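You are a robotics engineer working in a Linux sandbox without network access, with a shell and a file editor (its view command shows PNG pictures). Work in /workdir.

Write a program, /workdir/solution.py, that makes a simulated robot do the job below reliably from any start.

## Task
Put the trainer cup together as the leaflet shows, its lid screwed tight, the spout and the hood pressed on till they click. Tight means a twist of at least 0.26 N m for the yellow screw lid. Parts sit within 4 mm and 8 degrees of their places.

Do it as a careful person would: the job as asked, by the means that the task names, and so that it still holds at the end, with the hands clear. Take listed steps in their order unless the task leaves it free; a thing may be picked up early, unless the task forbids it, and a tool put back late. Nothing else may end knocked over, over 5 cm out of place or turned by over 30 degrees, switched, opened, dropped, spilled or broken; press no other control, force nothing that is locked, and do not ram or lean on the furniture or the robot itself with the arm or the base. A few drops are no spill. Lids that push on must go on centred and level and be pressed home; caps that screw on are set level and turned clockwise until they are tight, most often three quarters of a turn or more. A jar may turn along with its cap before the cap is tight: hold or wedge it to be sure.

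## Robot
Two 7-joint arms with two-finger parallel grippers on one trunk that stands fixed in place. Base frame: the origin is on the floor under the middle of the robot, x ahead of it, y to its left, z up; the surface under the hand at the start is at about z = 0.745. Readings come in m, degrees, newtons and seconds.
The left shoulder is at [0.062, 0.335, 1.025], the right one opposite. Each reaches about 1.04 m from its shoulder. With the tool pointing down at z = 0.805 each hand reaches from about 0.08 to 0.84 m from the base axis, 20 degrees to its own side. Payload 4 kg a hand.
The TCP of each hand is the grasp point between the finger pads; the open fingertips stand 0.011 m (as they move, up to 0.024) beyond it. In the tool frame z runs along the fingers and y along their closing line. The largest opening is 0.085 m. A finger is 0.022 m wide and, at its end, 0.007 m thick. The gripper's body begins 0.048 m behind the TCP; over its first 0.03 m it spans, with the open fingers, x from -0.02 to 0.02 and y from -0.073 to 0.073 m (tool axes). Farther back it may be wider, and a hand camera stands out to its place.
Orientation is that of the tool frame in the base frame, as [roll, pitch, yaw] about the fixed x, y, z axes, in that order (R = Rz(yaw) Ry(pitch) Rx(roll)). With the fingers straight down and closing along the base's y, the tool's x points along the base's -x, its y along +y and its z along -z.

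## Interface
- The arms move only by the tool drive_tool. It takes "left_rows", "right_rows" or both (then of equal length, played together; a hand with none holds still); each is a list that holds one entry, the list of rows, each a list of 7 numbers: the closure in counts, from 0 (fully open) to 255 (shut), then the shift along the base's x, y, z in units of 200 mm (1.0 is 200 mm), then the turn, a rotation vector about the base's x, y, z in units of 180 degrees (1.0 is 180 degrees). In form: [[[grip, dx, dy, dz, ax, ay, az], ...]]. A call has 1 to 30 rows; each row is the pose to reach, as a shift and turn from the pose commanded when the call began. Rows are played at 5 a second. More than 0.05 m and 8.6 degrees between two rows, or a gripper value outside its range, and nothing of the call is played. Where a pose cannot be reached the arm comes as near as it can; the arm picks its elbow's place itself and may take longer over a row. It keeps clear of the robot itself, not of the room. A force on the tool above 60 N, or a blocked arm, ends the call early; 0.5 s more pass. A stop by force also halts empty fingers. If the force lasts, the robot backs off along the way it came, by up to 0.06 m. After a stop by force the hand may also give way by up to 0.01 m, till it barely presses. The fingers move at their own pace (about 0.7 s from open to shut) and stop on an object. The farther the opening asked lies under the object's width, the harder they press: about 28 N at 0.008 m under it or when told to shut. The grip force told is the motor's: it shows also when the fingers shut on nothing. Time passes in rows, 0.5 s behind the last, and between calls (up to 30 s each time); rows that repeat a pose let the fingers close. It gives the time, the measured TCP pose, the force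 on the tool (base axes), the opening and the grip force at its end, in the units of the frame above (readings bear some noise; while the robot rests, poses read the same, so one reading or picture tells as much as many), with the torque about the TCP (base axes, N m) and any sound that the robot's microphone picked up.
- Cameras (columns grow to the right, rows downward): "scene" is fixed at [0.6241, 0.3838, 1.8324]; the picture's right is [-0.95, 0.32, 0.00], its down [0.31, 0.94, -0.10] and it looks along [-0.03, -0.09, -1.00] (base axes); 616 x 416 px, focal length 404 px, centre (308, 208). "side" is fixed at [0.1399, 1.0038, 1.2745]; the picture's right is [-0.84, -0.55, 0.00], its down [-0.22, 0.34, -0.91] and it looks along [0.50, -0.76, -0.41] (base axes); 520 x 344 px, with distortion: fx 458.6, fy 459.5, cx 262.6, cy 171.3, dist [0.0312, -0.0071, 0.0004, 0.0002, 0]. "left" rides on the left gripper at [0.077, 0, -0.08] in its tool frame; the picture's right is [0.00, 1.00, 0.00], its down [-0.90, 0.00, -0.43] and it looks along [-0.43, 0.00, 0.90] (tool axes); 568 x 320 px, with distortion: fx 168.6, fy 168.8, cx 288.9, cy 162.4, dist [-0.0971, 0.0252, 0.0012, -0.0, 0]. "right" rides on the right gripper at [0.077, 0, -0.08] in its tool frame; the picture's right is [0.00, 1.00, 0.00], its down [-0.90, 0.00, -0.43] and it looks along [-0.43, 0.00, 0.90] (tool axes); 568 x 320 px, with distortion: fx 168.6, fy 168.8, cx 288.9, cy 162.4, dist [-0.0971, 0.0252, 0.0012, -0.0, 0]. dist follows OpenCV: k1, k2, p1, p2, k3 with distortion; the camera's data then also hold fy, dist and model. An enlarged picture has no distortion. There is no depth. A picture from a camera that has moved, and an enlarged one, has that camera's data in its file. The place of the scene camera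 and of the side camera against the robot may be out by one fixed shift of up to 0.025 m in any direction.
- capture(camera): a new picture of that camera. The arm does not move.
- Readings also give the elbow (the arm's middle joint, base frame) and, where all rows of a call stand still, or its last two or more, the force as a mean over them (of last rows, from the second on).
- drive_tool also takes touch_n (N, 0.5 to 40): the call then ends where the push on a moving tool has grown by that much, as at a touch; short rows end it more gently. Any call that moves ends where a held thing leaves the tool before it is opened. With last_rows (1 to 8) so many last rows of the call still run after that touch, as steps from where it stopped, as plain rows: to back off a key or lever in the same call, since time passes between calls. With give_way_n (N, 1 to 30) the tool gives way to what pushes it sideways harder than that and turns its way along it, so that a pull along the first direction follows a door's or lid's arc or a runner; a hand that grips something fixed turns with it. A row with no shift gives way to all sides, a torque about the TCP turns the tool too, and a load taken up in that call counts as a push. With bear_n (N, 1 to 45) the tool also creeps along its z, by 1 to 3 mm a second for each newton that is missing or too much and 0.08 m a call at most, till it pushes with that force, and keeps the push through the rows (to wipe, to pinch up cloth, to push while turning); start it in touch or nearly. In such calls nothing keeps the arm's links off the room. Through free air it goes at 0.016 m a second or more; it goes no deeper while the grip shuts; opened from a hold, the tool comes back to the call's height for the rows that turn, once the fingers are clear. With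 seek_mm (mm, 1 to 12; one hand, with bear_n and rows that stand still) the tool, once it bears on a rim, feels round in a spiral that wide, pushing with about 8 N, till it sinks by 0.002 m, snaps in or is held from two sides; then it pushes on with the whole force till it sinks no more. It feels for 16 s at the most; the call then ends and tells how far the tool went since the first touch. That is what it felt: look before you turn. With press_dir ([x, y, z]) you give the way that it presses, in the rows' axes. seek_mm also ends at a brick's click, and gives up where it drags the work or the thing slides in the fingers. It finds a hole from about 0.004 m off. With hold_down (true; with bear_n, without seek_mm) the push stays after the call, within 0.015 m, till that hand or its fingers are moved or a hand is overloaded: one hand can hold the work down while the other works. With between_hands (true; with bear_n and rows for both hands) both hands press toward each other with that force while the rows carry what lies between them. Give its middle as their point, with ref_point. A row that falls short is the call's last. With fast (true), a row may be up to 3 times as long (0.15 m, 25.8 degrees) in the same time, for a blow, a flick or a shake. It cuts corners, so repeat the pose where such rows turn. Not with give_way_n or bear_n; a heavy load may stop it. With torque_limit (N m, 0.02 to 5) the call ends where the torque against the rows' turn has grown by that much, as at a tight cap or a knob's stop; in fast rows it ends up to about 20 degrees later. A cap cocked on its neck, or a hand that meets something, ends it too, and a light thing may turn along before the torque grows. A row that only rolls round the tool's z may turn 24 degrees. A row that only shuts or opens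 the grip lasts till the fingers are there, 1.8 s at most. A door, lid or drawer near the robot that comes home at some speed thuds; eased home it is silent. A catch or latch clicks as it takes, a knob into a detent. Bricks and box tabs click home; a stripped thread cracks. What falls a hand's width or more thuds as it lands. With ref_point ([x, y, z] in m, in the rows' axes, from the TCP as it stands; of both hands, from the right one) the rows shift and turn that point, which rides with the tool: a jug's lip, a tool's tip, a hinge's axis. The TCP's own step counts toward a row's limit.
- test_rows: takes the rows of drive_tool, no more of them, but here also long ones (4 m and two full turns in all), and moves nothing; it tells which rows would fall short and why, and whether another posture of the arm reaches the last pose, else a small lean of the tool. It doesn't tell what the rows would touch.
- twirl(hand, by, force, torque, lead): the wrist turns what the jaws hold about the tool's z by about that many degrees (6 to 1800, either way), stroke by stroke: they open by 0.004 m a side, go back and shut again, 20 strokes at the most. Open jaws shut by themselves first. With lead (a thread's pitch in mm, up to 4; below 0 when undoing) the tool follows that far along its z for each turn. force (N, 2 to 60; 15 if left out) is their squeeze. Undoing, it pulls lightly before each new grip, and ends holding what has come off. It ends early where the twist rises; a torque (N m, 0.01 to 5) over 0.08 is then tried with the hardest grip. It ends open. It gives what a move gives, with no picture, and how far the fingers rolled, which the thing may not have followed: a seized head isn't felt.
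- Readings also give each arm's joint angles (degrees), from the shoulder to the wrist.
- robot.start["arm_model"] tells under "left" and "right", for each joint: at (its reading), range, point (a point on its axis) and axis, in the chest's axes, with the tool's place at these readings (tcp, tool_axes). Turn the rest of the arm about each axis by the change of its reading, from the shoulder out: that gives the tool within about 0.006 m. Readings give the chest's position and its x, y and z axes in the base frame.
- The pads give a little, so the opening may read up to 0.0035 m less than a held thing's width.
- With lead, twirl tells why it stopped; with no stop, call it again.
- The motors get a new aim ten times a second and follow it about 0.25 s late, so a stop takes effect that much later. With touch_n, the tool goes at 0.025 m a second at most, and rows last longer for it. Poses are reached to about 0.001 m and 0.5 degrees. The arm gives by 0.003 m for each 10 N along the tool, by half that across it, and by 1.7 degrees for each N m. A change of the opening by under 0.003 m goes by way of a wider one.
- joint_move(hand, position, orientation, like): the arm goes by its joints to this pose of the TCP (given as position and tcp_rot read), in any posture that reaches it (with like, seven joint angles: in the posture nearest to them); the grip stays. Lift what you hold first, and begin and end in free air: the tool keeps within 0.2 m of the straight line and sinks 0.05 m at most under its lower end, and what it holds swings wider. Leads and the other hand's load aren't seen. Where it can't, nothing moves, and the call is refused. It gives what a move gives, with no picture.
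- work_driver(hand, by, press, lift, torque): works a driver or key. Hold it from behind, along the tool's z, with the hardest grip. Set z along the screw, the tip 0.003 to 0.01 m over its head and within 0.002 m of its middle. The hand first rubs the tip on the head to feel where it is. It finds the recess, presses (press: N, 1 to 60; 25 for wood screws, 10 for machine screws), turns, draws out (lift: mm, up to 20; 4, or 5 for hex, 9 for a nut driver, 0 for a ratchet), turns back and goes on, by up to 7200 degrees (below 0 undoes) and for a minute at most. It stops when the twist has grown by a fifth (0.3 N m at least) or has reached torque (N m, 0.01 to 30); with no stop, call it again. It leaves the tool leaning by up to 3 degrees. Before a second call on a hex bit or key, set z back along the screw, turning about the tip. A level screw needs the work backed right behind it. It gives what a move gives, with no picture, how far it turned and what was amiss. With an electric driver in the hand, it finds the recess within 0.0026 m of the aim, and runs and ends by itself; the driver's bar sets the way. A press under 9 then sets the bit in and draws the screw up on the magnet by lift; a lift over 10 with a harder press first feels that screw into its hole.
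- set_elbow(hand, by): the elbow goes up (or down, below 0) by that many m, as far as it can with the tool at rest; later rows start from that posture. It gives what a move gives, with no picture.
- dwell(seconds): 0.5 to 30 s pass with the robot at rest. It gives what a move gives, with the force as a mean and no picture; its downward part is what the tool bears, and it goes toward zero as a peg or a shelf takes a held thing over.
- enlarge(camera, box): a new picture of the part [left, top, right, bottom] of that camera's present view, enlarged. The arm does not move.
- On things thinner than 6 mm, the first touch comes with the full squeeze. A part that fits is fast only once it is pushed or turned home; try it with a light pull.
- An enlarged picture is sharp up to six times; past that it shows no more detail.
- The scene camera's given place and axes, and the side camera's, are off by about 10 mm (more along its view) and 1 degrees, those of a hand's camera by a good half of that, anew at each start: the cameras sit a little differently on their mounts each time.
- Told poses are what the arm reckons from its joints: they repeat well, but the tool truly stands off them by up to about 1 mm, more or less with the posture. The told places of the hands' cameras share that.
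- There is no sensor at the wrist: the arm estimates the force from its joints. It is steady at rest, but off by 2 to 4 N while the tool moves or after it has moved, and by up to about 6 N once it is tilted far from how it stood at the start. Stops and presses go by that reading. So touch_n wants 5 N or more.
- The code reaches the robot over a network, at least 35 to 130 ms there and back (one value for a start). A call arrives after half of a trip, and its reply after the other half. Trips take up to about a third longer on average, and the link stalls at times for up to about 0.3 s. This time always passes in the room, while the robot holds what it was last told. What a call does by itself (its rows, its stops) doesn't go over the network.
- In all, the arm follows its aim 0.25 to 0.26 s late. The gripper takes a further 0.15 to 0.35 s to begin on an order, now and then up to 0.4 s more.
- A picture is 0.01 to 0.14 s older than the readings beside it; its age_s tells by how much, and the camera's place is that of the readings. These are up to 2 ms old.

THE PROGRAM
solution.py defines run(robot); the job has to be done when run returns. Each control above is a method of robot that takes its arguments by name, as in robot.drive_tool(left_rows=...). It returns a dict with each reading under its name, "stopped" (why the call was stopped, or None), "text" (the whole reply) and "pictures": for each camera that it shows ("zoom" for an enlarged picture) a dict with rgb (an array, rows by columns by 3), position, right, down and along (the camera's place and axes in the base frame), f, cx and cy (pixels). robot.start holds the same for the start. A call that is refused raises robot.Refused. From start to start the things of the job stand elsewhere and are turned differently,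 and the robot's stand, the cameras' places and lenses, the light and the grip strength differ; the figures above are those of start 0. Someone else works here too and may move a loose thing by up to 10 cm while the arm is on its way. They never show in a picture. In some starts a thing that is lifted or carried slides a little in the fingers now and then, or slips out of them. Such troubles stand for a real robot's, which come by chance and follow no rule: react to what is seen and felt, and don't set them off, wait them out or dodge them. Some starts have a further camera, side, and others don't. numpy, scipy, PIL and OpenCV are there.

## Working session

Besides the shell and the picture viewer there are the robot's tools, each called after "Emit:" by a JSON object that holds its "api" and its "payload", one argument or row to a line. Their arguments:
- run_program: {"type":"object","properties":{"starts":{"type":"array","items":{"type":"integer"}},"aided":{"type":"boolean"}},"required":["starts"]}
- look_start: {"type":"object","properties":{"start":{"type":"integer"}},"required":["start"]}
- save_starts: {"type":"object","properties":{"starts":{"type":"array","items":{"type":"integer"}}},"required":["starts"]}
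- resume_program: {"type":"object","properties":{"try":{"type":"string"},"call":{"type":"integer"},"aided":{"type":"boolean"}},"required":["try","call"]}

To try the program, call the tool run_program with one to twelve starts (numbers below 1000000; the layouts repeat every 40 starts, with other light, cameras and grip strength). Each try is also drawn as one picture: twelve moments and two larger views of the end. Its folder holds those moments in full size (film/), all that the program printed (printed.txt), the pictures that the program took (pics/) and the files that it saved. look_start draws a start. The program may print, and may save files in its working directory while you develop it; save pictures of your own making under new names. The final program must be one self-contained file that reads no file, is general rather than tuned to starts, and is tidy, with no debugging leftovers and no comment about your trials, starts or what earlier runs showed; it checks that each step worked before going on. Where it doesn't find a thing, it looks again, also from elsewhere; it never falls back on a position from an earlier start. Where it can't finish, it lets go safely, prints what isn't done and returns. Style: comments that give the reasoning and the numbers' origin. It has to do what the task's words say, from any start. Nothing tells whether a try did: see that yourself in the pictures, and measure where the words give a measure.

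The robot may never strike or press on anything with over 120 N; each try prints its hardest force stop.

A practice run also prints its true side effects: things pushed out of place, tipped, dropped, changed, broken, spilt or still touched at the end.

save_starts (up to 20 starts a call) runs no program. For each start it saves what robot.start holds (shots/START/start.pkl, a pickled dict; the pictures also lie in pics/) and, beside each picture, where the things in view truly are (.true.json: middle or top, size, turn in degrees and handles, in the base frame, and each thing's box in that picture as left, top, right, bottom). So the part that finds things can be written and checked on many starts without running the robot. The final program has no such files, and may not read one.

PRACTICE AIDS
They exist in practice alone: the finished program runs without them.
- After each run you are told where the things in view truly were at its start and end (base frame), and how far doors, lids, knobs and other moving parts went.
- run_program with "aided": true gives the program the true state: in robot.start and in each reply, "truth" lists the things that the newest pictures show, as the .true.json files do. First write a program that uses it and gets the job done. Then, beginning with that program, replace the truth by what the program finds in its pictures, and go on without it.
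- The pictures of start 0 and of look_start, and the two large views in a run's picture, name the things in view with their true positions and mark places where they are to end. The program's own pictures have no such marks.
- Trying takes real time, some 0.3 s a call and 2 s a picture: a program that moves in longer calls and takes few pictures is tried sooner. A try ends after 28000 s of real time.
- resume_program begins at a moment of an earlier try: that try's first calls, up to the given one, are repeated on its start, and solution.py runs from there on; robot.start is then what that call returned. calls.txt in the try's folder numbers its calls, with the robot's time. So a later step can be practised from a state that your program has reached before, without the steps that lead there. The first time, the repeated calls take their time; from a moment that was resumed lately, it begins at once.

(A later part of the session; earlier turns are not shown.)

```bash
cd /workdir && cat dev/p3_arm.py
```

```text
# ---------------------------------------------------------------- the arms

OPEN = 0.0853                       # the opening at 0 counts; it falls evenly to nothing at 255
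UPPER, FORE, WRIST = 0.421, 0.314, 0.31     # shoulder to elbow, to wrist, to TCP (arm model)
REACH = (0.26, 0.715)               # shoulder to wrist, with 2 cm to spare on both elbow limits
BENDS = np.array([100, 105, 160])   # degrees that the wrist's three joints take with ease
HIGH = 1.04                         # a TCP this high is over all things, and under the wall cabinet
TRUNK = 0.27                        # the wrist keeps this far from the robot's axis, to clear its trunk
TOUCH = 6                           # N; the force reading is off by up to 4 while the tool moves


def fingertip(opening):
    """How far the fingertips stand beyond the TCP: 11 mm open, 24 shut, as they swing on links of 57 mm."""
    return 0.011 + np.sqrt(0.0567 ** 2 - (opening / 2 - 0.005) ** 2) - 0.0425


def block(spans, step):
    """Points that fill a box, given by its x, y and z spans in mm."""
    axes = [np.linspace(a, b, int(np.ceil(abs(b - a) / step)) + 1) for a, b in spans]
    return np.stack(np.meshgrid(*axes), -1).reshape(-1, 3) * MM


def finger_blocks(opening, step=99):
    """Pad, stiffener and link of each finger, in the tool frame, as the other hand's camera shows them."""
    w, e = opening / 2 / MM, fingertip(opening) / MM
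    return [block((x, np.multiply(y, side), z), step) for side in (1, -1) for x, y, z in (
        ((-11, 11), (w, w + 7), (e - 38, e)), ((-8, 8), (w + 7, w + 13), (e - 45, e - 7)),
        ((-18, 18), (w, w + 31), (e - 62, e - 40)))]


# The gripper's body, its base, the camera, its housing and the wrist, each a few mm too large.
HAND = np.vstack([block(spans, 25) for spans in (
    ((-23, 23), (-78, 78), (-97, -47)), ((-60, 45), (-48, 48), (-180, -84)),
    ((45, 103), (-17, 17), (-120, -84)), ((45, 84), (-49, 49), (-175, -140)))]
    + [block(((-55, 55), (-55, 55), (-360, -200)), 55)])
PALM = block(((-22, 22), (-45, 45), (-85, -47)), 99)    # what the hand's own camera sees of its body


def hand_points(opening):
    """Points all over the hand, in the tool frame."""
    return np.vstack([HAND, *finger_blocks(opening, 8)])


def column(points):
    """An upright cylinder round the points: x, y, radius, top. Obstacles are kept as these."""
    centre = (points.min(0) + points.max(0)) / 2
    return [*centre[:2], np.hypot(*(points - centre)[:, :2].T).max(), points[:, 2].max()]


def gaps(points, columns):
    """For each point and column: how far the point is beside it, and how far above it."""
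    x, y, radius, top = np.reshape(columns, (-1, 4)).T
    return np.hypot(points[:, :1] - x, points[:, 1:2] - y) - radius, points[:, 2:] - top


def room(points, columns, most):
    """How far the points stay from the columns, up to `most`; below 0 if they are inside one."""
    return np.maximum(*gaps(points, columns)).min(initial=most)


def bearing_of(T):
    """The bearing of tool_axes, read from the closing line, which stays about level."""
    return wrap(heading(T[:3, 1]) + 90)


def joint_angles(axes):
    """Angles about z, y and z that make up a rotation, with the first of them near zero."""
    a, b, c = Rotation.from_matrix(axes).as_euler("ZYZ", degrees=True)
    return [a, b, c] if abs(a) < 100 else [wrap(a + 180), -b, wrap(c + 180)]


class Arm(Body):
    """One arm. `pose` is where its TCP was measured, `goal` where it was last sent."""

    def __init__(self, robot, hand):
        super().__init__()
        self.robot, self.hand, self.camera = robot, hand, Camera()
        self.readings, self.clicked, self.other = {}, False, None
        self.closure, self.width = 0, 0             # what the fingers were told, and what they shut on
        self.note(robot.start)
        self.lens = robot.start["pictures"][hand]
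        self.mount = inverse(self.pose) @ camera_pose(self.lens)
        self.shoulder = np.add(robot.start["chest position"], robot.start["arm_model"][hand]["point"][1])
        self.goal, self.bearing = self.pose, 0      # `bearing` counts on beyond half a turn

    def reading(self, name):
        return self.readings[f"{self.hand}_{name}"]

    def note(self, reply):
        """Takes in a reply's readings, if it has any."""
        if f"{self.hand}_position" in reply:
            self.readings = reply
            self.pose = pose(self.reading("position"),
                             Rotation.from_euler("xyz", self.reading("tcp_rot"), degrees=True).as_matrix())

    def call(self, control, **arguments):
        """Every order to the robot goes through here, so that no reading and no click is missed."""
        reply = getattr(self.robot, control)(**arguments)
        self.note(reply)
        self.other.note(reply)
        self.clicked |= any(line.startswith("heard") and ("snap" in line or "click" in line)
                            for line in reply["text"].splitlines())
        return reply

    def aim(self, T):
        self.goal = T
        self.bearing += wrap(bearing_of(T) - self.bearing)

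    def play(self, poses, **options):
        """Plays one row for each pose, in drive_tool's units. Returns why it stopped early, or None."""
        while poses:
            rows = []
            for T in poses[:30]:
                vector = turn_vector(T[:3, :3] @ self.goal[:3, :3].T)
                if np.linalg.norm(vector) > 155:        # a rotation vector flips over at 180
                    break
                rows.append([self.closure, *map(float, np.r_[(T - self.goal)[:3, 3] / 0.2, vector / 180])])
            reply = self.call("drive_tool", **{f"{self.hand}_rows": [rows]}, **options)
            if reply["stopped"]:
                self.aim(self.pose)
                return reply["stopped"]
            self.aim(poses[len(rows) - 1])
            poses = poses[len(rows):]
            if "bear_n" in options:                     # the aim has crept on: 0.3 mm for each N
                sunk = self.pose[2, 3] - 0.3 * MM * options["bear_n"] - self.goal[2, 3]
                self.goal, poses = moved(self.goal, UP * sunk), [moved(T, UP * sunk) for T in poses]
        return None

    def drive(self, *targets, step=45 * MM, rest=0, **options):
        """Straight lines through the targets, then `rest` rows to settle. A row may take 50 mm and 8.6 degrees."""
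        poses = []
        for target in targets:
            start = poses[-1] if poses else self.goal
            shift, vector = (target - start)[:3, 3], turn_vector(target[:3, :3] @ start[:3, :3].T)
            count = int(np.ceil(max(np.linalg.norm(shift) / step, np.linalg.norm(vector) / 8.4, 0.1)))
            poses += [moved(start, shift * k / count, vector * k / count) for k in range(1, count + 1)]
        return self.play(poses + poses[-1:] * rest, **options)

    def feel(self, target, rest=1, step=5 * MM):
        """A slow drive that ends at a touch. Returns why it stopped early, or None."""
        return self.drive(target, step=step, rest=rest, touch_n=TOUCH)

    def move(self, *targets, **options):
        """A drive that nothing should stop."""
        stopped = self.drive(*targets, **options)
        if stopped:
            raise Trouble(f"the {self.hand} hand was {stopped}")
        if np.linalg.norm((self.pose - self.goal)[:3, 3]) > 0.012:      # more than its lag explains
            self.aim(self.pose)
            raise Trouble(f"the {self.hand} arm fell short")

    def unwound(self, T):
        """A pose's bearing within the last joint's range, whose middle lies straight out from the shoulder."""
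        middle = heading(T[:3, 3] - self.shoulder)
        return middle + wrap(bearing_of(T) - middle)

    def axes_at(self, joints):
        """The tool's axes at these joint angles, by the robot's own model of the arm."""
        model = self.robot.start["arm_model"][self.hand]
        turns = [turn(np.multiply(axis, angle - at)) for axis, angle, at in zip(model["axis"], joints, model["at"])]
        return np.linalg.multi_dot(turns + [np.transpose(model["tool_axes"])])

    def swing(self, T, joints, halvings=3):
        """Goes by the joints, high above the table, into the posture nearest to the one given."""
        try:
            reply = self.call("joint_move", hand=self.hand, position=T[:3, 3].tolist(), like=list(map(float, joints)),
                              orientation=Rotation.from_matrix(T[:3, :3]).as_euler("xyz", degrees=True).tolist())
        except self.robot.Refused:          # too much for one move, so it goes in two
            if not halvings:
                raise
            between = np.add(self.reading("joint angles"), joints) / 2
            self.swing(self.overhead(pose((self.pose + T)[:3, 3] / 2, self.axes_at(between))), between, halvings - 1)
            return self.swing(T, joints, halvings - 1)
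        self.bearing = self.unwound(T)
        self.aim(self.pose)
        if reply["stopped"]:
            raise Trouble(f"the {self.hand} arm was {reply['stopped']}")

    def roll(self, angle):
        """Turns the upright hand about the vertical."""
        count = int(np.ceil(abs(angle) / 90 + 1e-6))
        self.move(*[moved(self.goal, vector=UP * angle * k / count) for k in range(1, count + 1)], rest=1)

    def set_fingers(self, opening, wait=True):
        self.closure = int(np.clip(round(255 * (1 - opening / OPEN)), 0, 255))
        if wait:
            self.play([self.goal] * 2)

    def asked(self):
        """The opening that the fingers were told."""
        return OPEN * (1 - self.closure / 255)

    def load(self):
        return next((part for part in PARTS if part.carrier is self), None)

    def grasp(self, width):
        """Shuts the fingers on a thing that wide. False if they stop anywhere else."""
        self.width = width
        self.set_fingers(width - 10 * MM)           # 8 mm under the width is the full squeeze
        return self.holds()

    def holds(self):
        return abs(self.reading("opening") - self.width) < 3.5 * MM     # the pads give that much

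    def shortfall(self, T):
        """The level shift that would bring a pose within the arm's reach."""
        arm = carry(T, -WRIST * UP) - self.shoulder
        level = np.hypot(*arm[:2])
        near, far = np.sqrt(np.maximum(np.square(REACH) - arm[2] ** 2, 0))
        return np.append(arm[:2] / level, 0) * (np.clip(level, near, far) - level)

    def posture(self, T, swivel=0):
        """The joint angles for a pose, with the elbow up or swung to the left by `swivel` degrees."""
        arm = carry(T, -WRIST * UP) - self.shoulder
        way, span = arm / np.linalg.norm(arm), np.clip(np.linalg.norm(arm), *REACH)
        polar, raised, elbow = np.degrees(np.arccos([      # by the law of cosines
            way[2], (span ** 2 + UPPER ** 2 - FORE ** 2) / (2 * span * UPPER),
            (span ** 2 - UPPER ** 2 - FORE ** 2) / (2 * UPPER * FORE)]))
        upper = turn(-way * swivel) @ turn(UP * heading(arm)) @ turn([0, polar - raised + 1e-3, 0])
        wrist = (upper @ turn([0, elbow, 0])).T @ T[:3, :3] @ turn(UP * 180)
        return np.r_[np.multiply(joint_angles(upper), (-1, 1, 1)), elbow, joint_angles(wrist)]

    def strain(self, T, swivel=0):
        """By how many mm and degrees a pose lies beyond the arm's easy reach."""
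        lengths = np.linalg.norm(self.shortfall(T)) + max(TRUNK - distance(carry(T, -WRIST * UP), (0, 0)), 0)
        return lengths / MM + np.maximum(np.abs(self.posture(T, swivel)[4:]) - BENDS, 0).sum()

    def reaches(self, *poses, swivel=0):
        return not any(self.strain(T, swivel) for T in poses)

    def overhead(self, T):
        """The nearest pose at the height where the arm can swing freely."""
        high = moved(T, UP * max(HIGH - T[2, 3], 0))
        return moved(high, self.shortfall(high) * 1.01)

    def swivel_for(self, T, then):
        """The elbow's place that reaches two poses from overhead with the wrist least twisted, or None."""
        swivels = [swivel for swivel in (0, 25, 50, 75, -25) if self.reaches(self.overhead(T), T, then, swivel=swivel)]
        return min(swivels, key=lambda swivel: abs(self.posture(then, swivel)[4]) + abs(swivel) / 2, default=None)

    def route(self, target, columns, floor, bow=0):
        """Poses to the target, bowed out sideways, with the hand and its load above the floor and the columns."""
        load = self.load()
        points = np.vstack([hand_points(max(self.reading("opening"), self.asked()))]
                           + [carry(part.pose, part.points[::3]) for part in [load] if part])
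        swing, shift = self.unwound(target) - self.bearing, (target - self.goal)[:3, 3]
        length = distance(shift, (0, 0))
        tip = turn_vector(turn([0, 0, -swing]) @ target[:3, :3] @ self.goal[:3, :3].T)
        step, margin, slope = (0.018, 0.012, 2) if load else (0.04, 0.02, 1)    # a load keeps low, in short steps
        count = int(np.ceil(max(length / step, np.hypot(swing, np.linalg.norm(tip)) / 8, 1)))
        way, heights = [], []
        for t in np.linspace(0, 1, count + 1):
            aside = np.cross(UP, shift) * bow * np.sin(np.pi * t)
            T = moved(moved(self.goal, shift * t + aside, tip * t), vector=UP * swing * t)
            way.append(moved(T, self.shortfall(T)))
            beside, above = gaps(carry(way[-1], points), columns)
            lowest = min(carry(T, points)[:, 2].min() - floor, above[beside < margin + 0.01].min(initial=1))
            heights.append(T[2, 3] + margin - lowest)
        heights[0], heights[-1] = max(heights[0], self.goal[2, 3]), max(heights[-1], target[2, 3])
        if not load:                                    # an empty hand rises and sinks only once
            heights = np.minimum(np.maximum.accumulate(heights), np.maximum.accumulate(heights[::-1])[::-1])
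        run = np.linspace(0, length, count + 1)
        heights = (heights - slope * np.abs(run - run[:, None])).max(1)
        way = [moved(T, UP * (height - T[2, 3])) for T, height in zip(way, heights)]
        return [moved(T, self.shortfall(T)) for T in way + [target]]

    def travel(self, target, columns, floor, rest=2):
        """A load goes slowly, low, and round things rather than over them, so that a slip does little harm."""
        def risk(way):      # the length of the way, weighted by its height; never toward the table's edge
            x, y, z = np.transpose([T[:3, 3] for T in way])
            over_edge = x.min() < min(x[0], x[-1]) - 0.01
            return np.hypot(np.diff(x), np.diff(y)) @ (z[1:] - z.min() + 0.04) + over_edge
        if self.load():
            ways = [self.route(target, columns, floor, bow) for bow in np.linspace(-0.4, 0.4, 9)]
            self.move(*min(ways, key=risk), step=0.024, rest=rest)
        else:
            self.move(*self.route(target, columns, floor), rest=rest)

    def look(self, centre=None, radius=None):
        """A view of a ball, or of all that the camera sees. The arm must be at rest and free."""
        size = np.array(self.lens["rgb"].shape[1::-1])
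        box = np.r_[0, 0, size]
        if centre is not None:
            local = carry(inverse(self.pose @ self.mount @ self.camera.pose), centre)
            local = local + np.vstack([np.eye(3)[:2], -np.eye(3)[:2]]) * radius
            flat = np.clip(local[:, :2] / np.maximum(local[:, 2:], 0.01), -1.6, 1.6)
            square = (flat ** 2).sum(1, keepdims=True)
            k1, k2 = self.lens["dist"][:2]          # the box is cut from the distorted picture
            uv = flat * (1 + k1 * square + k2 * square ** 2) * self.lens["f"] + (self.lens["cx"], self.lens["cy"])
            half = size * np.clip((np.ptp(uv, axis=0) / size).max(), 1 / 6, 1) / 2      # sharp up to six times
            middle = np.clip((uv.min(0) + uv.max(0)) / 2, half, size - half)
            box = np.r_[middle - half, middle + half]
        picture = self.call("enlarge", camera=self.hand, box=[int(v) for v in box])["pictures"]["zoom"]
        self.pose = camera_pose(picture) @ inverse(self.mount)      # steadier than the TCP's reading
        fingers = [carry(arm.pose, points) for arm in (self, self.other)
                   for points in finger_blocks(arm.reading("opening")) + [PALM]]
        return View(picture, self.camera, fingers)
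```

```bash
cd /workdir && sed -n 1,440p dev/p4_job.py
```

```text
# ---------------------------------------------------------------- the job

# Places and bearings of the left camera that take in the table from 0.39 m above it. The last
# one looks across the front strip, and its other bearing shows up the camera's mounting error.
# The wider ones fill in the corners of the arm's reach, for a part that is not found.
SURVEY = [((0.64, 0.55), 30), ((0.64, 0.32), 0), ((0.64, 0.10), -30), ((0.46, 0.06), -90)]
WIDER = [((0.70, 0.70), 45), ((0.42, 0.50), 90), ((0.72, 0.32), 0), ((0.70, -0.08), -40), ((0.40, -0.05), -90)]
# The right hand waits beyond the table's things, or stands by, nearly level, with its elbow out.
PARKED = pose((0.32, -0.35, 1.0), tool_axes(30)), [0, 5, 0, 120, 0, 60, 30]
STANDBY = pose((0.40, -0.05, 1.0), tool_axes(90, 80)), [-35, 80, -70, 125, 60, -15, 45]
# From this posture the left arm reaches the whole table with its joints far from their ends.
READY = pose((0.48, 0.40, HIGH), tool_axes(10)), [-10, 15, 0, 95, 0, 70, 0]
MATE = {RING: CUP, BASKET: CUP, STRAW: BASKET, SEAL: BASKET, LID: CUP, SPOUT: LID, HOOD: LID}
# How far short of its seat (mm) the hand may be stopped. The fingertips may meet the cup first, and
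# the loose parts then drop in by themselves; a part that misses its hole stops much higher.
SHORT = {RING: 8, BASKET: 15, STRAW: 15, SEAL: 4, LID: 3.5, SPOUT: 8, HOOD: 8}
PITCH, TURNS = 4, 540               # the lid's thread: mm a turn, and degrees for the 6 mm down to its seat
TIGHT = 0.26                        # N m, from the task
PLAY = 14 * MM                      # the fingers open so much wider than a part: thrice a close look's error a side
# Where a fallen part is held, and its width there (x, z and width in mm): the ring by a handle.
SIDE_GRIP = {CUP: (0, 70, 58), RING: (56.3, 25, 7.5), BASKET: (0, 28, 38), STRAW: (0, 78, 11.2),
             SEAL: (0, 6.8, 47.6), LID: (0, 16, 58.6), SPOUT: (0, 7, 28.7), HOOD: (0, 17, 54)}
# From this lean a part surely drops onto its foot. It is well short of the part's tipping angle.
STEADY = {CUP: 0, RING: 0, BASKET: 0, STRAW: 0, SEAL: 75, LID: 30, SPOUT: 30, HOOD: 30}
LEAFLET = np.array([np.cos(np.radians(36)), 0, -np.sin(np.radians(36))])    # its normal: it leans back 36 degrees


def grip_pose(part, bearing, tilt=0):
    """The TCP's pose with the part's axis 8 mm inside the pads, and their lowest corner at about part.tips."""
    T = part.place()
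    axes = turn(-righting(T)) @ tool_axes(bearing, tilt)
    height = part.tips + 8 * MM * np.cos(np.radians(tilt)) + 6 * MM * abs(np.sin(np.radians(tilt)))
    return pose(carry(T, UP * height) - axes[:, 2] * (fingertip(part.width) - 8 * MM), axes)


def slant_of(T):
    """The tilt that the tool needs to hold a part upright, given the part's pose in the tool."""
    return np.degrees(np.arctan2(T[0, 2], -T[2, 2]))


def best_rest(part, slant):
    """The least lean at which a part held so comes to rest, and the tool's tilt for letting it go.

    Beyond 60 degrees the hand's body nears the table, and beyond -45 its camera.
    """
    for most in (60, 75):
        if -46 < slant < most + STEADY[part] + 1:
            return 0, min(slant, most)
    rests = [(rest, slant - np.sign(slant) * rest) for rest in (LYING[part], 180)]
    return next(rest for rest in rests if rest[0] == 180 or part is not SEAL and -46 < rest[1] < 76)


def held_spread(part):
    """The pads fix a part along their closing line; across it, it may slide and swing."""
    return spread((4, 0.4, 4), (1.5 if part in (SEAL, RING) else 0.6, 6, 6 if part is RING else 0))


def hold_pose(back, handles=0):
    """The right hand `back` from its hold on the cup, midway up the gaps inside the handles."""
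    axes = tool_axes(90 + handles, 80)      # 10 degrees down keeps the wrist off the table
    return pose(CUP.position() + UP * 63 * MM - axes[:, 2] * (6 * MM + back), axes)


def stack():
    """The cup and all that has been put on it."""
    return [part for part in PARTS if part is CUP or part.carrier is CUP]


def stack_top():
    return max(carry(part.place(), part.points)[:, 2].max() for part in stack())


def askew():
    """Degrees by which the handles are off square to the bear, which lies toward the cup's -y."""
    return wrap(heading(RING.place()[:3, 0]) - heading(CUP.place()[:3, 0]), 180)


class Job:
    """The work, step by step. A step that finds something amiss raises Trouble, and is taken again."""

    def __init__(self, robot):
        self.robot, self.left, self.right = robot, Arm(robot, "left"), Arm(robot, "right")
        self.left.other, self.right.other = self.right, self.left
        self.fixtures = []          # columns that are not parts: the straw's peg
        self.views = []             # the first survey
        self.first = {}             # where it showed each part
        self.site = None            # where the cup is put together
        self.watching = False       # whether the right hand is beside the cup
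        self.faced = False          # whether the cup has been stood there with its bear to the right
        self.turned = 0             # degrees that the lid has been turned
        self.seated = [CUP]         # parts that have been seen in their places
        self.fast = set()           # parts that are screwed tight or have clicked

    # ------------------------------------------------------------ getting about

    def columns(self, without=None):
        """All that stands on the table, as obstacles."""
        return self.fixtures + [column(carry(part.place(), piece)) for part in PARTS for piece in part.pieces
                                if part.known and part is not without and part.carrier is not self.left]

    def right_columns(self):
        """The right hand while it is low over the table: distance behind its TCP, radius and height."""
        sizes = [(0, 0.05, 0.03), (0.08, 0.08, 0.12), (0.16, 0.055, 0.09), (0.24, 0.05, 0.06), (0.32, 0.06, 0.08)]
        places = [carry(self.right.goal, -back * UP) for back, _, _ in sizes]
        return [[x, y, radius, z + above] for (x, y, z), (_, radius, above) in zip(places, sizes) if self.watching]

    def travel(self, target, rest=2):
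        """Empty, the left hand keeps 0.1 m up, in case a loose part has been moved unseen."""
        floor = TABLE + (RIM if self.left.load() else 0.10)
        self.left.travel(target, self.columns() + self.right_columns(), floor, rest)

    def rise(self):
        """Slowly out from among the things, and then up."""
        left = self.left
        left.aim(left.pose)
        left.drive(moved(left.goal, UP * 0.02), step=0.01)
        left.drive(left.overhead(left.goal))

    def withdraw(self):
        """Takes the left hand straight up and away, and its arm into its best posture."""
        self.rise()
        self.left.swing(*READY)

    def swoop(self, T, then):
        """Comes down to a tilted pose from above, as only a move by the joints sets the elbow's place."""
        left, swivel = self.left, self.left.swivel_for(T, then)
        if swivel is None:
            raise Trouble("the left arm cannot get there")
        self.rise()
        left.swing(left.overhead(T), left.posture(left.overhead(T), swivel))
        left.move(T, step=0.03, rest=3)

    def park_right(self):
        if self.watching:
            self.right.travel(STANDBY[0], self.columns(), TABLE, rest=0)
            self.watching = False
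            self.right.swing(*PARKED)

    def watch(self):
        """Brings the right camera to where it sees the whole cup from the side."""
        if not self.watching:
            self.right.swing(*STANDBY)
            self.watching = True
        target = hold_pose(0.10)
        if distance(target[:3, 3], self.right.position()) > 0.01:
            self.right.set_fingers(CUP.radius * 2 + 10 * MM, wait=False)
            self.right.travel(target, self.columns(), TABLE, rest=3)

    def over_cup(self, bearing, rest=2):
        self.travel(pose([*CUP.position()[:2], stack_top() + 0.045], tool_axes(bearing)), rest)

    # ------------------------------------------------------------ finding things

    def overlook(self, place, bearing, height=0.39):
        """Brings the left camera over a place on the table."""
        axes = tool_axes(bearing, 8)
        # Farther out stands the leaflet, and farther to the right the other hand.
        lens = np.clip(place[0], 0.33, 0.72), max(place[1], -0.13), TABLE + height
        self.travel(pose(lens - axes @ self.left.mount[:3, 3], axes), rest=3)

    def survey(self, places):
        """A wide and an enlarged view from above each place."""
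        views = []
        for (x, y), bearing in places:
            self.overlook((x, y), bearing)
            views += [self.left.look(), self.left.look(np.array([x - 0.03, y, TABLE]), 0.22)]
        return views

    def calibrate(self, sightings):
        """Parts on a table of known height, seen from several sides, tell how the camera sits."""
        parts = dict.fromkeys(part for _, part in sightings)
        for part in parts:
            ground(part, 0 if part is CUP else TRAY / 2)
        unknown = {part: spread((15, 15, 0.3)) if part is CUP else table_spread(part) for part in parts}
        return fit(sightings, {self.left.camera: spread(5, 0.5), **unknown})

    def explore(self):
        """Finds all parts. The straw comes last, since its thin outline needs the camera set."""
        self.right.swing(*PARKED)
        self.left.swing(*READY)
        self.views = self.survey(SURVEY)
        self.left.camera.balance(self.views)
        found = [part for part in PARTS if part is not STRAW and locate(part, self.views, guesses(part, self.views))]
        if len(found) < 3:      # too few to set the camera by
            raise Trouble("the parts are not on the table")
        self.calibrate([sighting for part in found for sighting in in_sight(self.views, part)])
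        self.first = {part: part.position() for part in found if part is not CUP}
        for part in PARTS:
            part.lost = part not in found and not locate(part, self.views, guesses(part, self.views))
            if part.lost:
                self.search(part)
        self.fixtures = [[*STRAW.position()[:2], 4 * MM, TABLE + 0.04]]

    def search(self, part):
        """Looks for a part near its last place, on the cup, and then over the whole table."""
        x, y = part.position()[:2]
        nearby = [((x + 0.12, y + 0.03), 15), ((x + 0.06, y - 0.08), -45)]
        last, known, part.lost = part.place(), part.known, True
        self.park_right()
        self.left.set_fingers(OPEN, wait=False)
        for places in [nearby] * known + [WIDER, SURVEY]:
            views = self.survey(places)
            poses = guesses(part, views, any_way=True)
            for _ in range(2):
                if part.lost and locate(part, views, poses, any_way=True):
                    poses = [T for T in poses if distance(T[:3, 3], part.position()) > 0.03]
                    self.examine(part, part.middle())
            if part.lost and places is nearby and part is not CUP and self.site is not None:
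                self.examine(part, self.seat(part) + UP * part.height / 2, self.perches(part, last))
            if not part.lost:
                return self.withdraw()
        part.put(last)
        part.known = known
        raise Trouble(f"the {part.name} is nowhere to be seen")

    def perches(self, part, last):
        """Poses in which a part may have dropped onto the cup: into its seat, or cocked above it."""
        seated = pose(self.seat(part), turn(righting(last)) @ last[:3, :3])
        lift, tilts = (0.047, (6, 15)) if part is STRAW else (0.008, (12, 30))      # the straw on the basket's floor
        pivot = carry(seated, UP * min(part.tips, 0.05))
        return [seated] + [moved(seated, UP * lift, turn(UP * side) @ (tilt, 0, 0), pivot)
                           for tilt in tilts for side in range(0, 360, 60)]

    def examine(self, part, middle, perches=()):
        """Enlarged, slanting views from four sides tell just how a lost part lies, if it is there."""
        views = []
        for aside in ((0.06, -0.22, 0), (0.18, 0, 0), (0.06, 0.22, 0), (-0.07, 0.03, 0)):
            self.overlook(middle + aside, 0, 0.32)
            views.append(self.left.look(middle, part.size + 0.04))
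        poses = perches or [T for T in guesses(part, views, any_way=True)
                            if distance(T[:3, 3], middle) < part.size + 0.05]
        part.lost = locate(part, views, poses, any_way=True, carrier=CUP if perches else None) < 0.5

    def close_up(self, part):
        return self.left.look(part.middle(), part.size + 8 * MM)

    def measure(self, part, reaches=(8, 4, 2, 1)):
        """A close look at a part that stands free. False if it is not where it was."""
        before, loose = part.pose, part.carrier is None
        limits = table_spread(part) if loose else spread(3, 5)
        if loose and part is STRAW:
            limits[2] = 0           # its thin top does not tell how high it stands
        elif loose:
            ground(part, TRAY / 2)
        if fit([(self.close_up(part), part)], {part: limits}, reaches)[0] < part.share:
            part.pose = before
            return False
        if loose:
            ground(part, 0, TRAY)
        return True

    def glance(self, around):
        """A wide look round a place, for parts that someone has moved by up to 0.1 m. Returns the view."""
        view = self.left.look()
        for part in PARTS:
            loose = part.carrier is None and part is not STRAW and not part.lost
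            if loose and distance(part.position(), around) < 0.25:
                before = part.pose
                poses = [T for T in guesses(part, [view]) if distance(T[:3, 3], before[:3, 3]) < 0.15]
                if locate(part, [view], poses) and distance(part.position(), before[:3, 3]) < 0.012:
                    part.pose = before      # within this look's own error
        return view

    # ------------------------------------------------------------ picking up

    def rims(self, view, around):
        """Columns along the trays' rims near a place: where the wood ends at something pale."""
        grid = level_grid(around[:2] - 0.06, around[:2] + 0.06, 2 * MM, TABLE + RIM * 0.7)
        coloured = np.any([view.mask(part) for part in PARTS if part is not STRAW], 0)
        pale = ~view.wood() & ~grown(coloured, 3) & view.lit()
        pale = cv2.morphologyEx(np.uint8(view.at(pale, grid) > 0.5), cv2.MORPH_OPEN, np.ones((3, 3)))
        wood = cv2.morphologyEx(np.uint8(view.at(view.wood(), grid) > 0.5), cv2.MORPH_OPEN, np.ones((3, 3)))
        return [[x, y, 1.5 * MM, TABLE + RIM] for x, y, _ in grid[(pale > 0) & grown(wood, 3)][::2]]

    def plan_grip(self, part, extra=(), blocked=()):
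        """The grip with the most room round the hand, tilted only as far as reach and room demand; or None.

        The score is in mm of room. A tilt, a wrist turned far aside and a closing line that was
        blocked before each cost some of them.
        """
        columns = self.columns(without=part)[len(self.fixtures) * (part is STRAW):] + list(extra)
        if part is RING:
            columns += [column(carry(part.place(), piece)) for piece in part.pieces[1:]]
        columns = [c for c in columns if distance(c, part.position()) < 0.25]
        cup = [column(carry(p.place(), piece)) for p in stack() if p is not part for piece in p.pieces]
        behind = np.array([max(part.position()[0] + 0.035, 0.65), 0, TABLE])    # the leaflet may begin here
        points, outward = hand_points(part.width + PLAY), heading(part.position() - self.left.shoulder)
        best = (-np.inf, None)
        for tilt, aside in product(range(-30, 51, 10), range(-150, 151, 10)):
            grip = grip_pose(part, outward + aside, tilt)
            hand = carry(grip, points)
            if room(hand, cup, 1) > -2 * MM and self.left.reaches(grip, moved(grip, UP * 0.09)):
                free = min(room(hand, columns, 0.012), ((behind - hand[points[:, 2] < -0.045]) @ LEAFLET).min())
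                failed = sum(abs(wrap(outward + aside - bearing, 180)) < 35 for bearing in blocked)
                cost = max(0.2 * tilt, -0.5 * tilt) + 0.02 * abs(aside) + 5 * (abs(aside) > 120) + 15 * failed
                best = max(best, (free / MM - cost, grip), key=lambda choice: choice[0])
        return best[1]

    def pick(self, part):
        """Takes a part from above. It is measured anew from 0.09 m, and again between the fingers."""
        left, blocked = self.left, []
        for _ in range(8):
            self.stand_up(part)
            grip = self.plan_grip(part)
            crowded = room(carry(grip, hand_points(OPEN)), self.right_columns(), 1) < 0.04
            if part.carrier is None and (crowded or distance(self.right.reading("elbow"), grip[:3, 3]) < 0.3):
                self.park_right()
            left.set_fingers(part.width + PLAY, wait=False)
            self.travel(moved(grip, UP * 0.09))
            before = part.position()
            view = self.glance(before)
            left.aim(left.pose)
            if part is RING and not self.cup_ready():
                raise Trouble("the cup has left its place")
            if distance(part.position(), before) > 0.02:
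                continue
            if not self.measure(part):
                part.lost = True
                continue
            grip = self.plan_grip(part, self.rims(view, part.position()) if part.tips < RIM else [], blocked)
            if grip is None:
                continue
            if abs(wrap(bearing_of(grip) - left.bearing)) > 25:
                self.travel(moved(grip, UP * 0.09), rest=0)
            left.move(moved(grip, UP * 0.07), moved(grip, UP * (part.height - part.tips + 8 * MM)), step=0.03)
            if left.feel(grip, rest=2):
                blocked.append(bearing_of(grip))
            elif self.close_on(part):
                return
            left.move(moved(left.goal, UP * 0.06), step=0.025)
        raise Trouble(f"the {part.name} could not be picked up")

    def close_on(self, part):
        """A last look, since the part may have been moved; then the fingers shut and lift it."""
        left = self.left
        if not self.measure(part, (6, 3, 1.5, 1)):
            return False
        wanted = grip_pose(part, bearing_of(left.pose), slant_of(inverse(left.pose) @ part.place()))
        error = wanted[:3, 3] - left.position()
        if np.linalg.norm(error) > 8 * MM:      # beyond the fingers' play
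            return False
        if np.linalg.norm(error) > 1.2 * MM:
            left.feel(moved(left.goal, error))
        if not left.grasp(part.width):
            left.set_fingers(part.width + PLAY)
            return False
        part.put(part.place(), left)
        part.pose = moved(part.pose, (0, -carry(part.pose, part.pivot)[1], 0))      # the pads centre it
        left.move(moved(left.goal, UP * (0.05 if part is STRAW else 0.02)), step=0.012)     # the straw off its peg
        return True

    # ------------------------------------------------------------ putting down

    def upright(self, part, foot, bearing):
        """The left hand's pose, with that bearing, that stands the held part upright on `foot`."""
        T = moved(self.left.pose, vector=righting(part.place()))
        T = moved(T, vector=UP * (bearing - bearing_of(T)))
        return moved(T, foot - carry(T, part.pose[:3, 3]))

    def choose_bearing(self, part, foot):
        """The fingers should close about along y, which the camera at the side judges worst."""
        bearings = np.arange(-165, 150, 15)
        if part is RING:    # its handles go along x, square to the bear
            level = moved(self.left.pose, vector=righting(part.place()))
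            bearing = bearing_of(level) - heading(level[:3, :3] @ part.pose[:3, 0])
            bearings = wrap(bearing + np.array([0, 180]) + 10) - 10
        poses = [self.upright(part, foot, bearing) for bearing in bearings]
        strains = np.array([self.left.strain(T) for T in poses])
        return bearings[np.argmin(20 * strains + abs(wrap(bearings, 180)) + abs(bearings) / 6)]

    def release(self, part, carrier=None):
        self.left.set_fingers(self.left.width + PLAY)
        part.put(part.place(), carrier)

    def bare_wood(self, low, high):
        """A grid on the table, and how far the bare wood reaches round each of its points."""
        grid = level_grid(low, high, 4 * MM, TABLE)
        # Each view that shows a point votes, for wood a little more strongly than against it.
        votes = np.sum([view.at(view.wood() - 0.45 * view.lit(), grid) for view in self.views], 0)
        wood = cv2.morphologyEx(np.uint8(votes > 0.5), cv2.MORPH_CLOSE, np.ones((3, 3)))
        return grid, cv2.distanceTransform(np.pad(wood, 1), cv2.DIST_L2, 5)[1:-1, 1:-1] * 4 * MM

    def choose_spot(self, part):
        """The hand's pose that rests the held part on bare wood, where it is easy to take again."""
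        left, columns = self.left, self.columns()
        if self.site is not None:       # the cup's site and the right hand's way to it stay free
            columns += [[self.site[0], self.site[1] - back, 0.06, TABLE + 0.01] for back in np.arange(0, 0.5, 0.05)]
        tilt = best_rest(part, slant_of(part.pose))[1]
        points = np.vstack([hand_points(left.width + PLAY), carry(part.pose, part.points[::3])])
        grid, bare = (values[::7, ::7] for values in self.bare_wood((0.1, -0.25), (0.7, 0.9)))
        choices = []
        for (spot, wood), bearing in product(zip(grid[bare > 0.03], bare[bare > 0.03]), range(-120, 121, 20)):
            if 0.3 < distance(spot, left.shoulder) < 0.56:      # the middle of the arm's reach
                T = pose(axes=tool_axes(bearing, tilt))
                T = moved(T, spot - carry(T @ part.pose, UP * part.height / 2))
                T = moved(T, UP * (TABLE - carry(T, points)[:, 2].min()))
                free = room(np.vstack([carry(T, points), carry(T @ pose(-0.05 * UP), points)]), columns, 0.03)
                if free > 0.005 and carry(T, points)[:, 0].max() < 0.68:    # short of the leaflet
                    choices.append((3 * free + room(spot[None], columns, 0.1) + min(wood, 0.08)
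                                    - 0.1 * distance(spot, part.position()), T))
        for _, T in sorted(choices, key=lambda choice: -choice[0]):
            if left.swivel_for(moved(T, UP * 0.024), T) is not None:
                return T
        raise Trouble(f"there is no free place for the {part.name}")

    def set_down(self, part):
        """Puts the held part down on a free spot, as nearly upright as its hold allows."""
        left, T = self.left, self.choose_spot(part)
        self.swoop(moved(T, UP * 0.024), T)
        left.feel(moved(T, -UP * MM), step=4 * MM)
        self.release(part)
        left.move(left.goal @ pose(-0.05 * UP), step=0.015)
        self.withdraw()

    # ------------------------------------------------------------ righting a fallen part

    def plan_side_grip(self, part, failed):
        """The TCP's pose in a fallen part's frame: with room, and turning it as far up as can be; or None."""
        x, z, width = np.multiply(SIDE_GRIP[part], MM)
        columns = [c for c in self.columns(without=part) if distance(c, part.position()) < 0.4]
        points, shut, floor = hand_points(width + PLAY), hand_points(width), part.lowest() + 0.5 * MM
        rolls, sides = ((90, -90), (x, -x)) if part is RING else (range(0, 360, 10), (0,))
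        # Where on the pads it is held (mm along the tool's x, and from their end): flat things near a corner.
        holds = [(0, 8), (0, 4)] + [(8, 3), (-8, 3)] * (part in (SEAL, SPOUT))
        # From nearer to the ring's axis, the inner finger would meet the handle's own bend.
        slants = [slant for slant in range(-135, 181, 15) if part is not RING or 60 <= abs(slant) <= 135]
        choices = []
        for side, roll, slant, (across, depth) in product(sides, rolls, slants, holds):
            axes = tool_axes(roll, slant)
            grip = pose((side, 0, z) - axes @ (across * MM, 0, fingertip(width) - depth * MM), axes)
            T = part.place() @ grip
            # The hand points more down than sideways, closes about level, and stays off the table.
            if T[2, 2] < -0.6 and abs(T[2, 1]) < 0.4 and carry(T, shut)[:, 2].min() > floor:
                free = room(np.vstack([carry(T, points), carry(T @ pose(-0.09 * UP), points)]), columns, 0.008)
                rest, tilt = best_rest(part, slant)
                again = sum(np.linalg.norm(turn_vector(T[:3, :3] @ other[:3, :3].T)) < 20 for other in failed)
                awkward = (abs(tilt) + 180 - lean(T)) / 20 + 0.3 * max(tilt - 60, 0) + 20 * abs(T[2, 1])
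                if free > 0:        # scored in mm of room, like a grip from above
                    choices.append((free / MM + depth / 2 - rest / 5 - awkward - 12 * again, grip))
```

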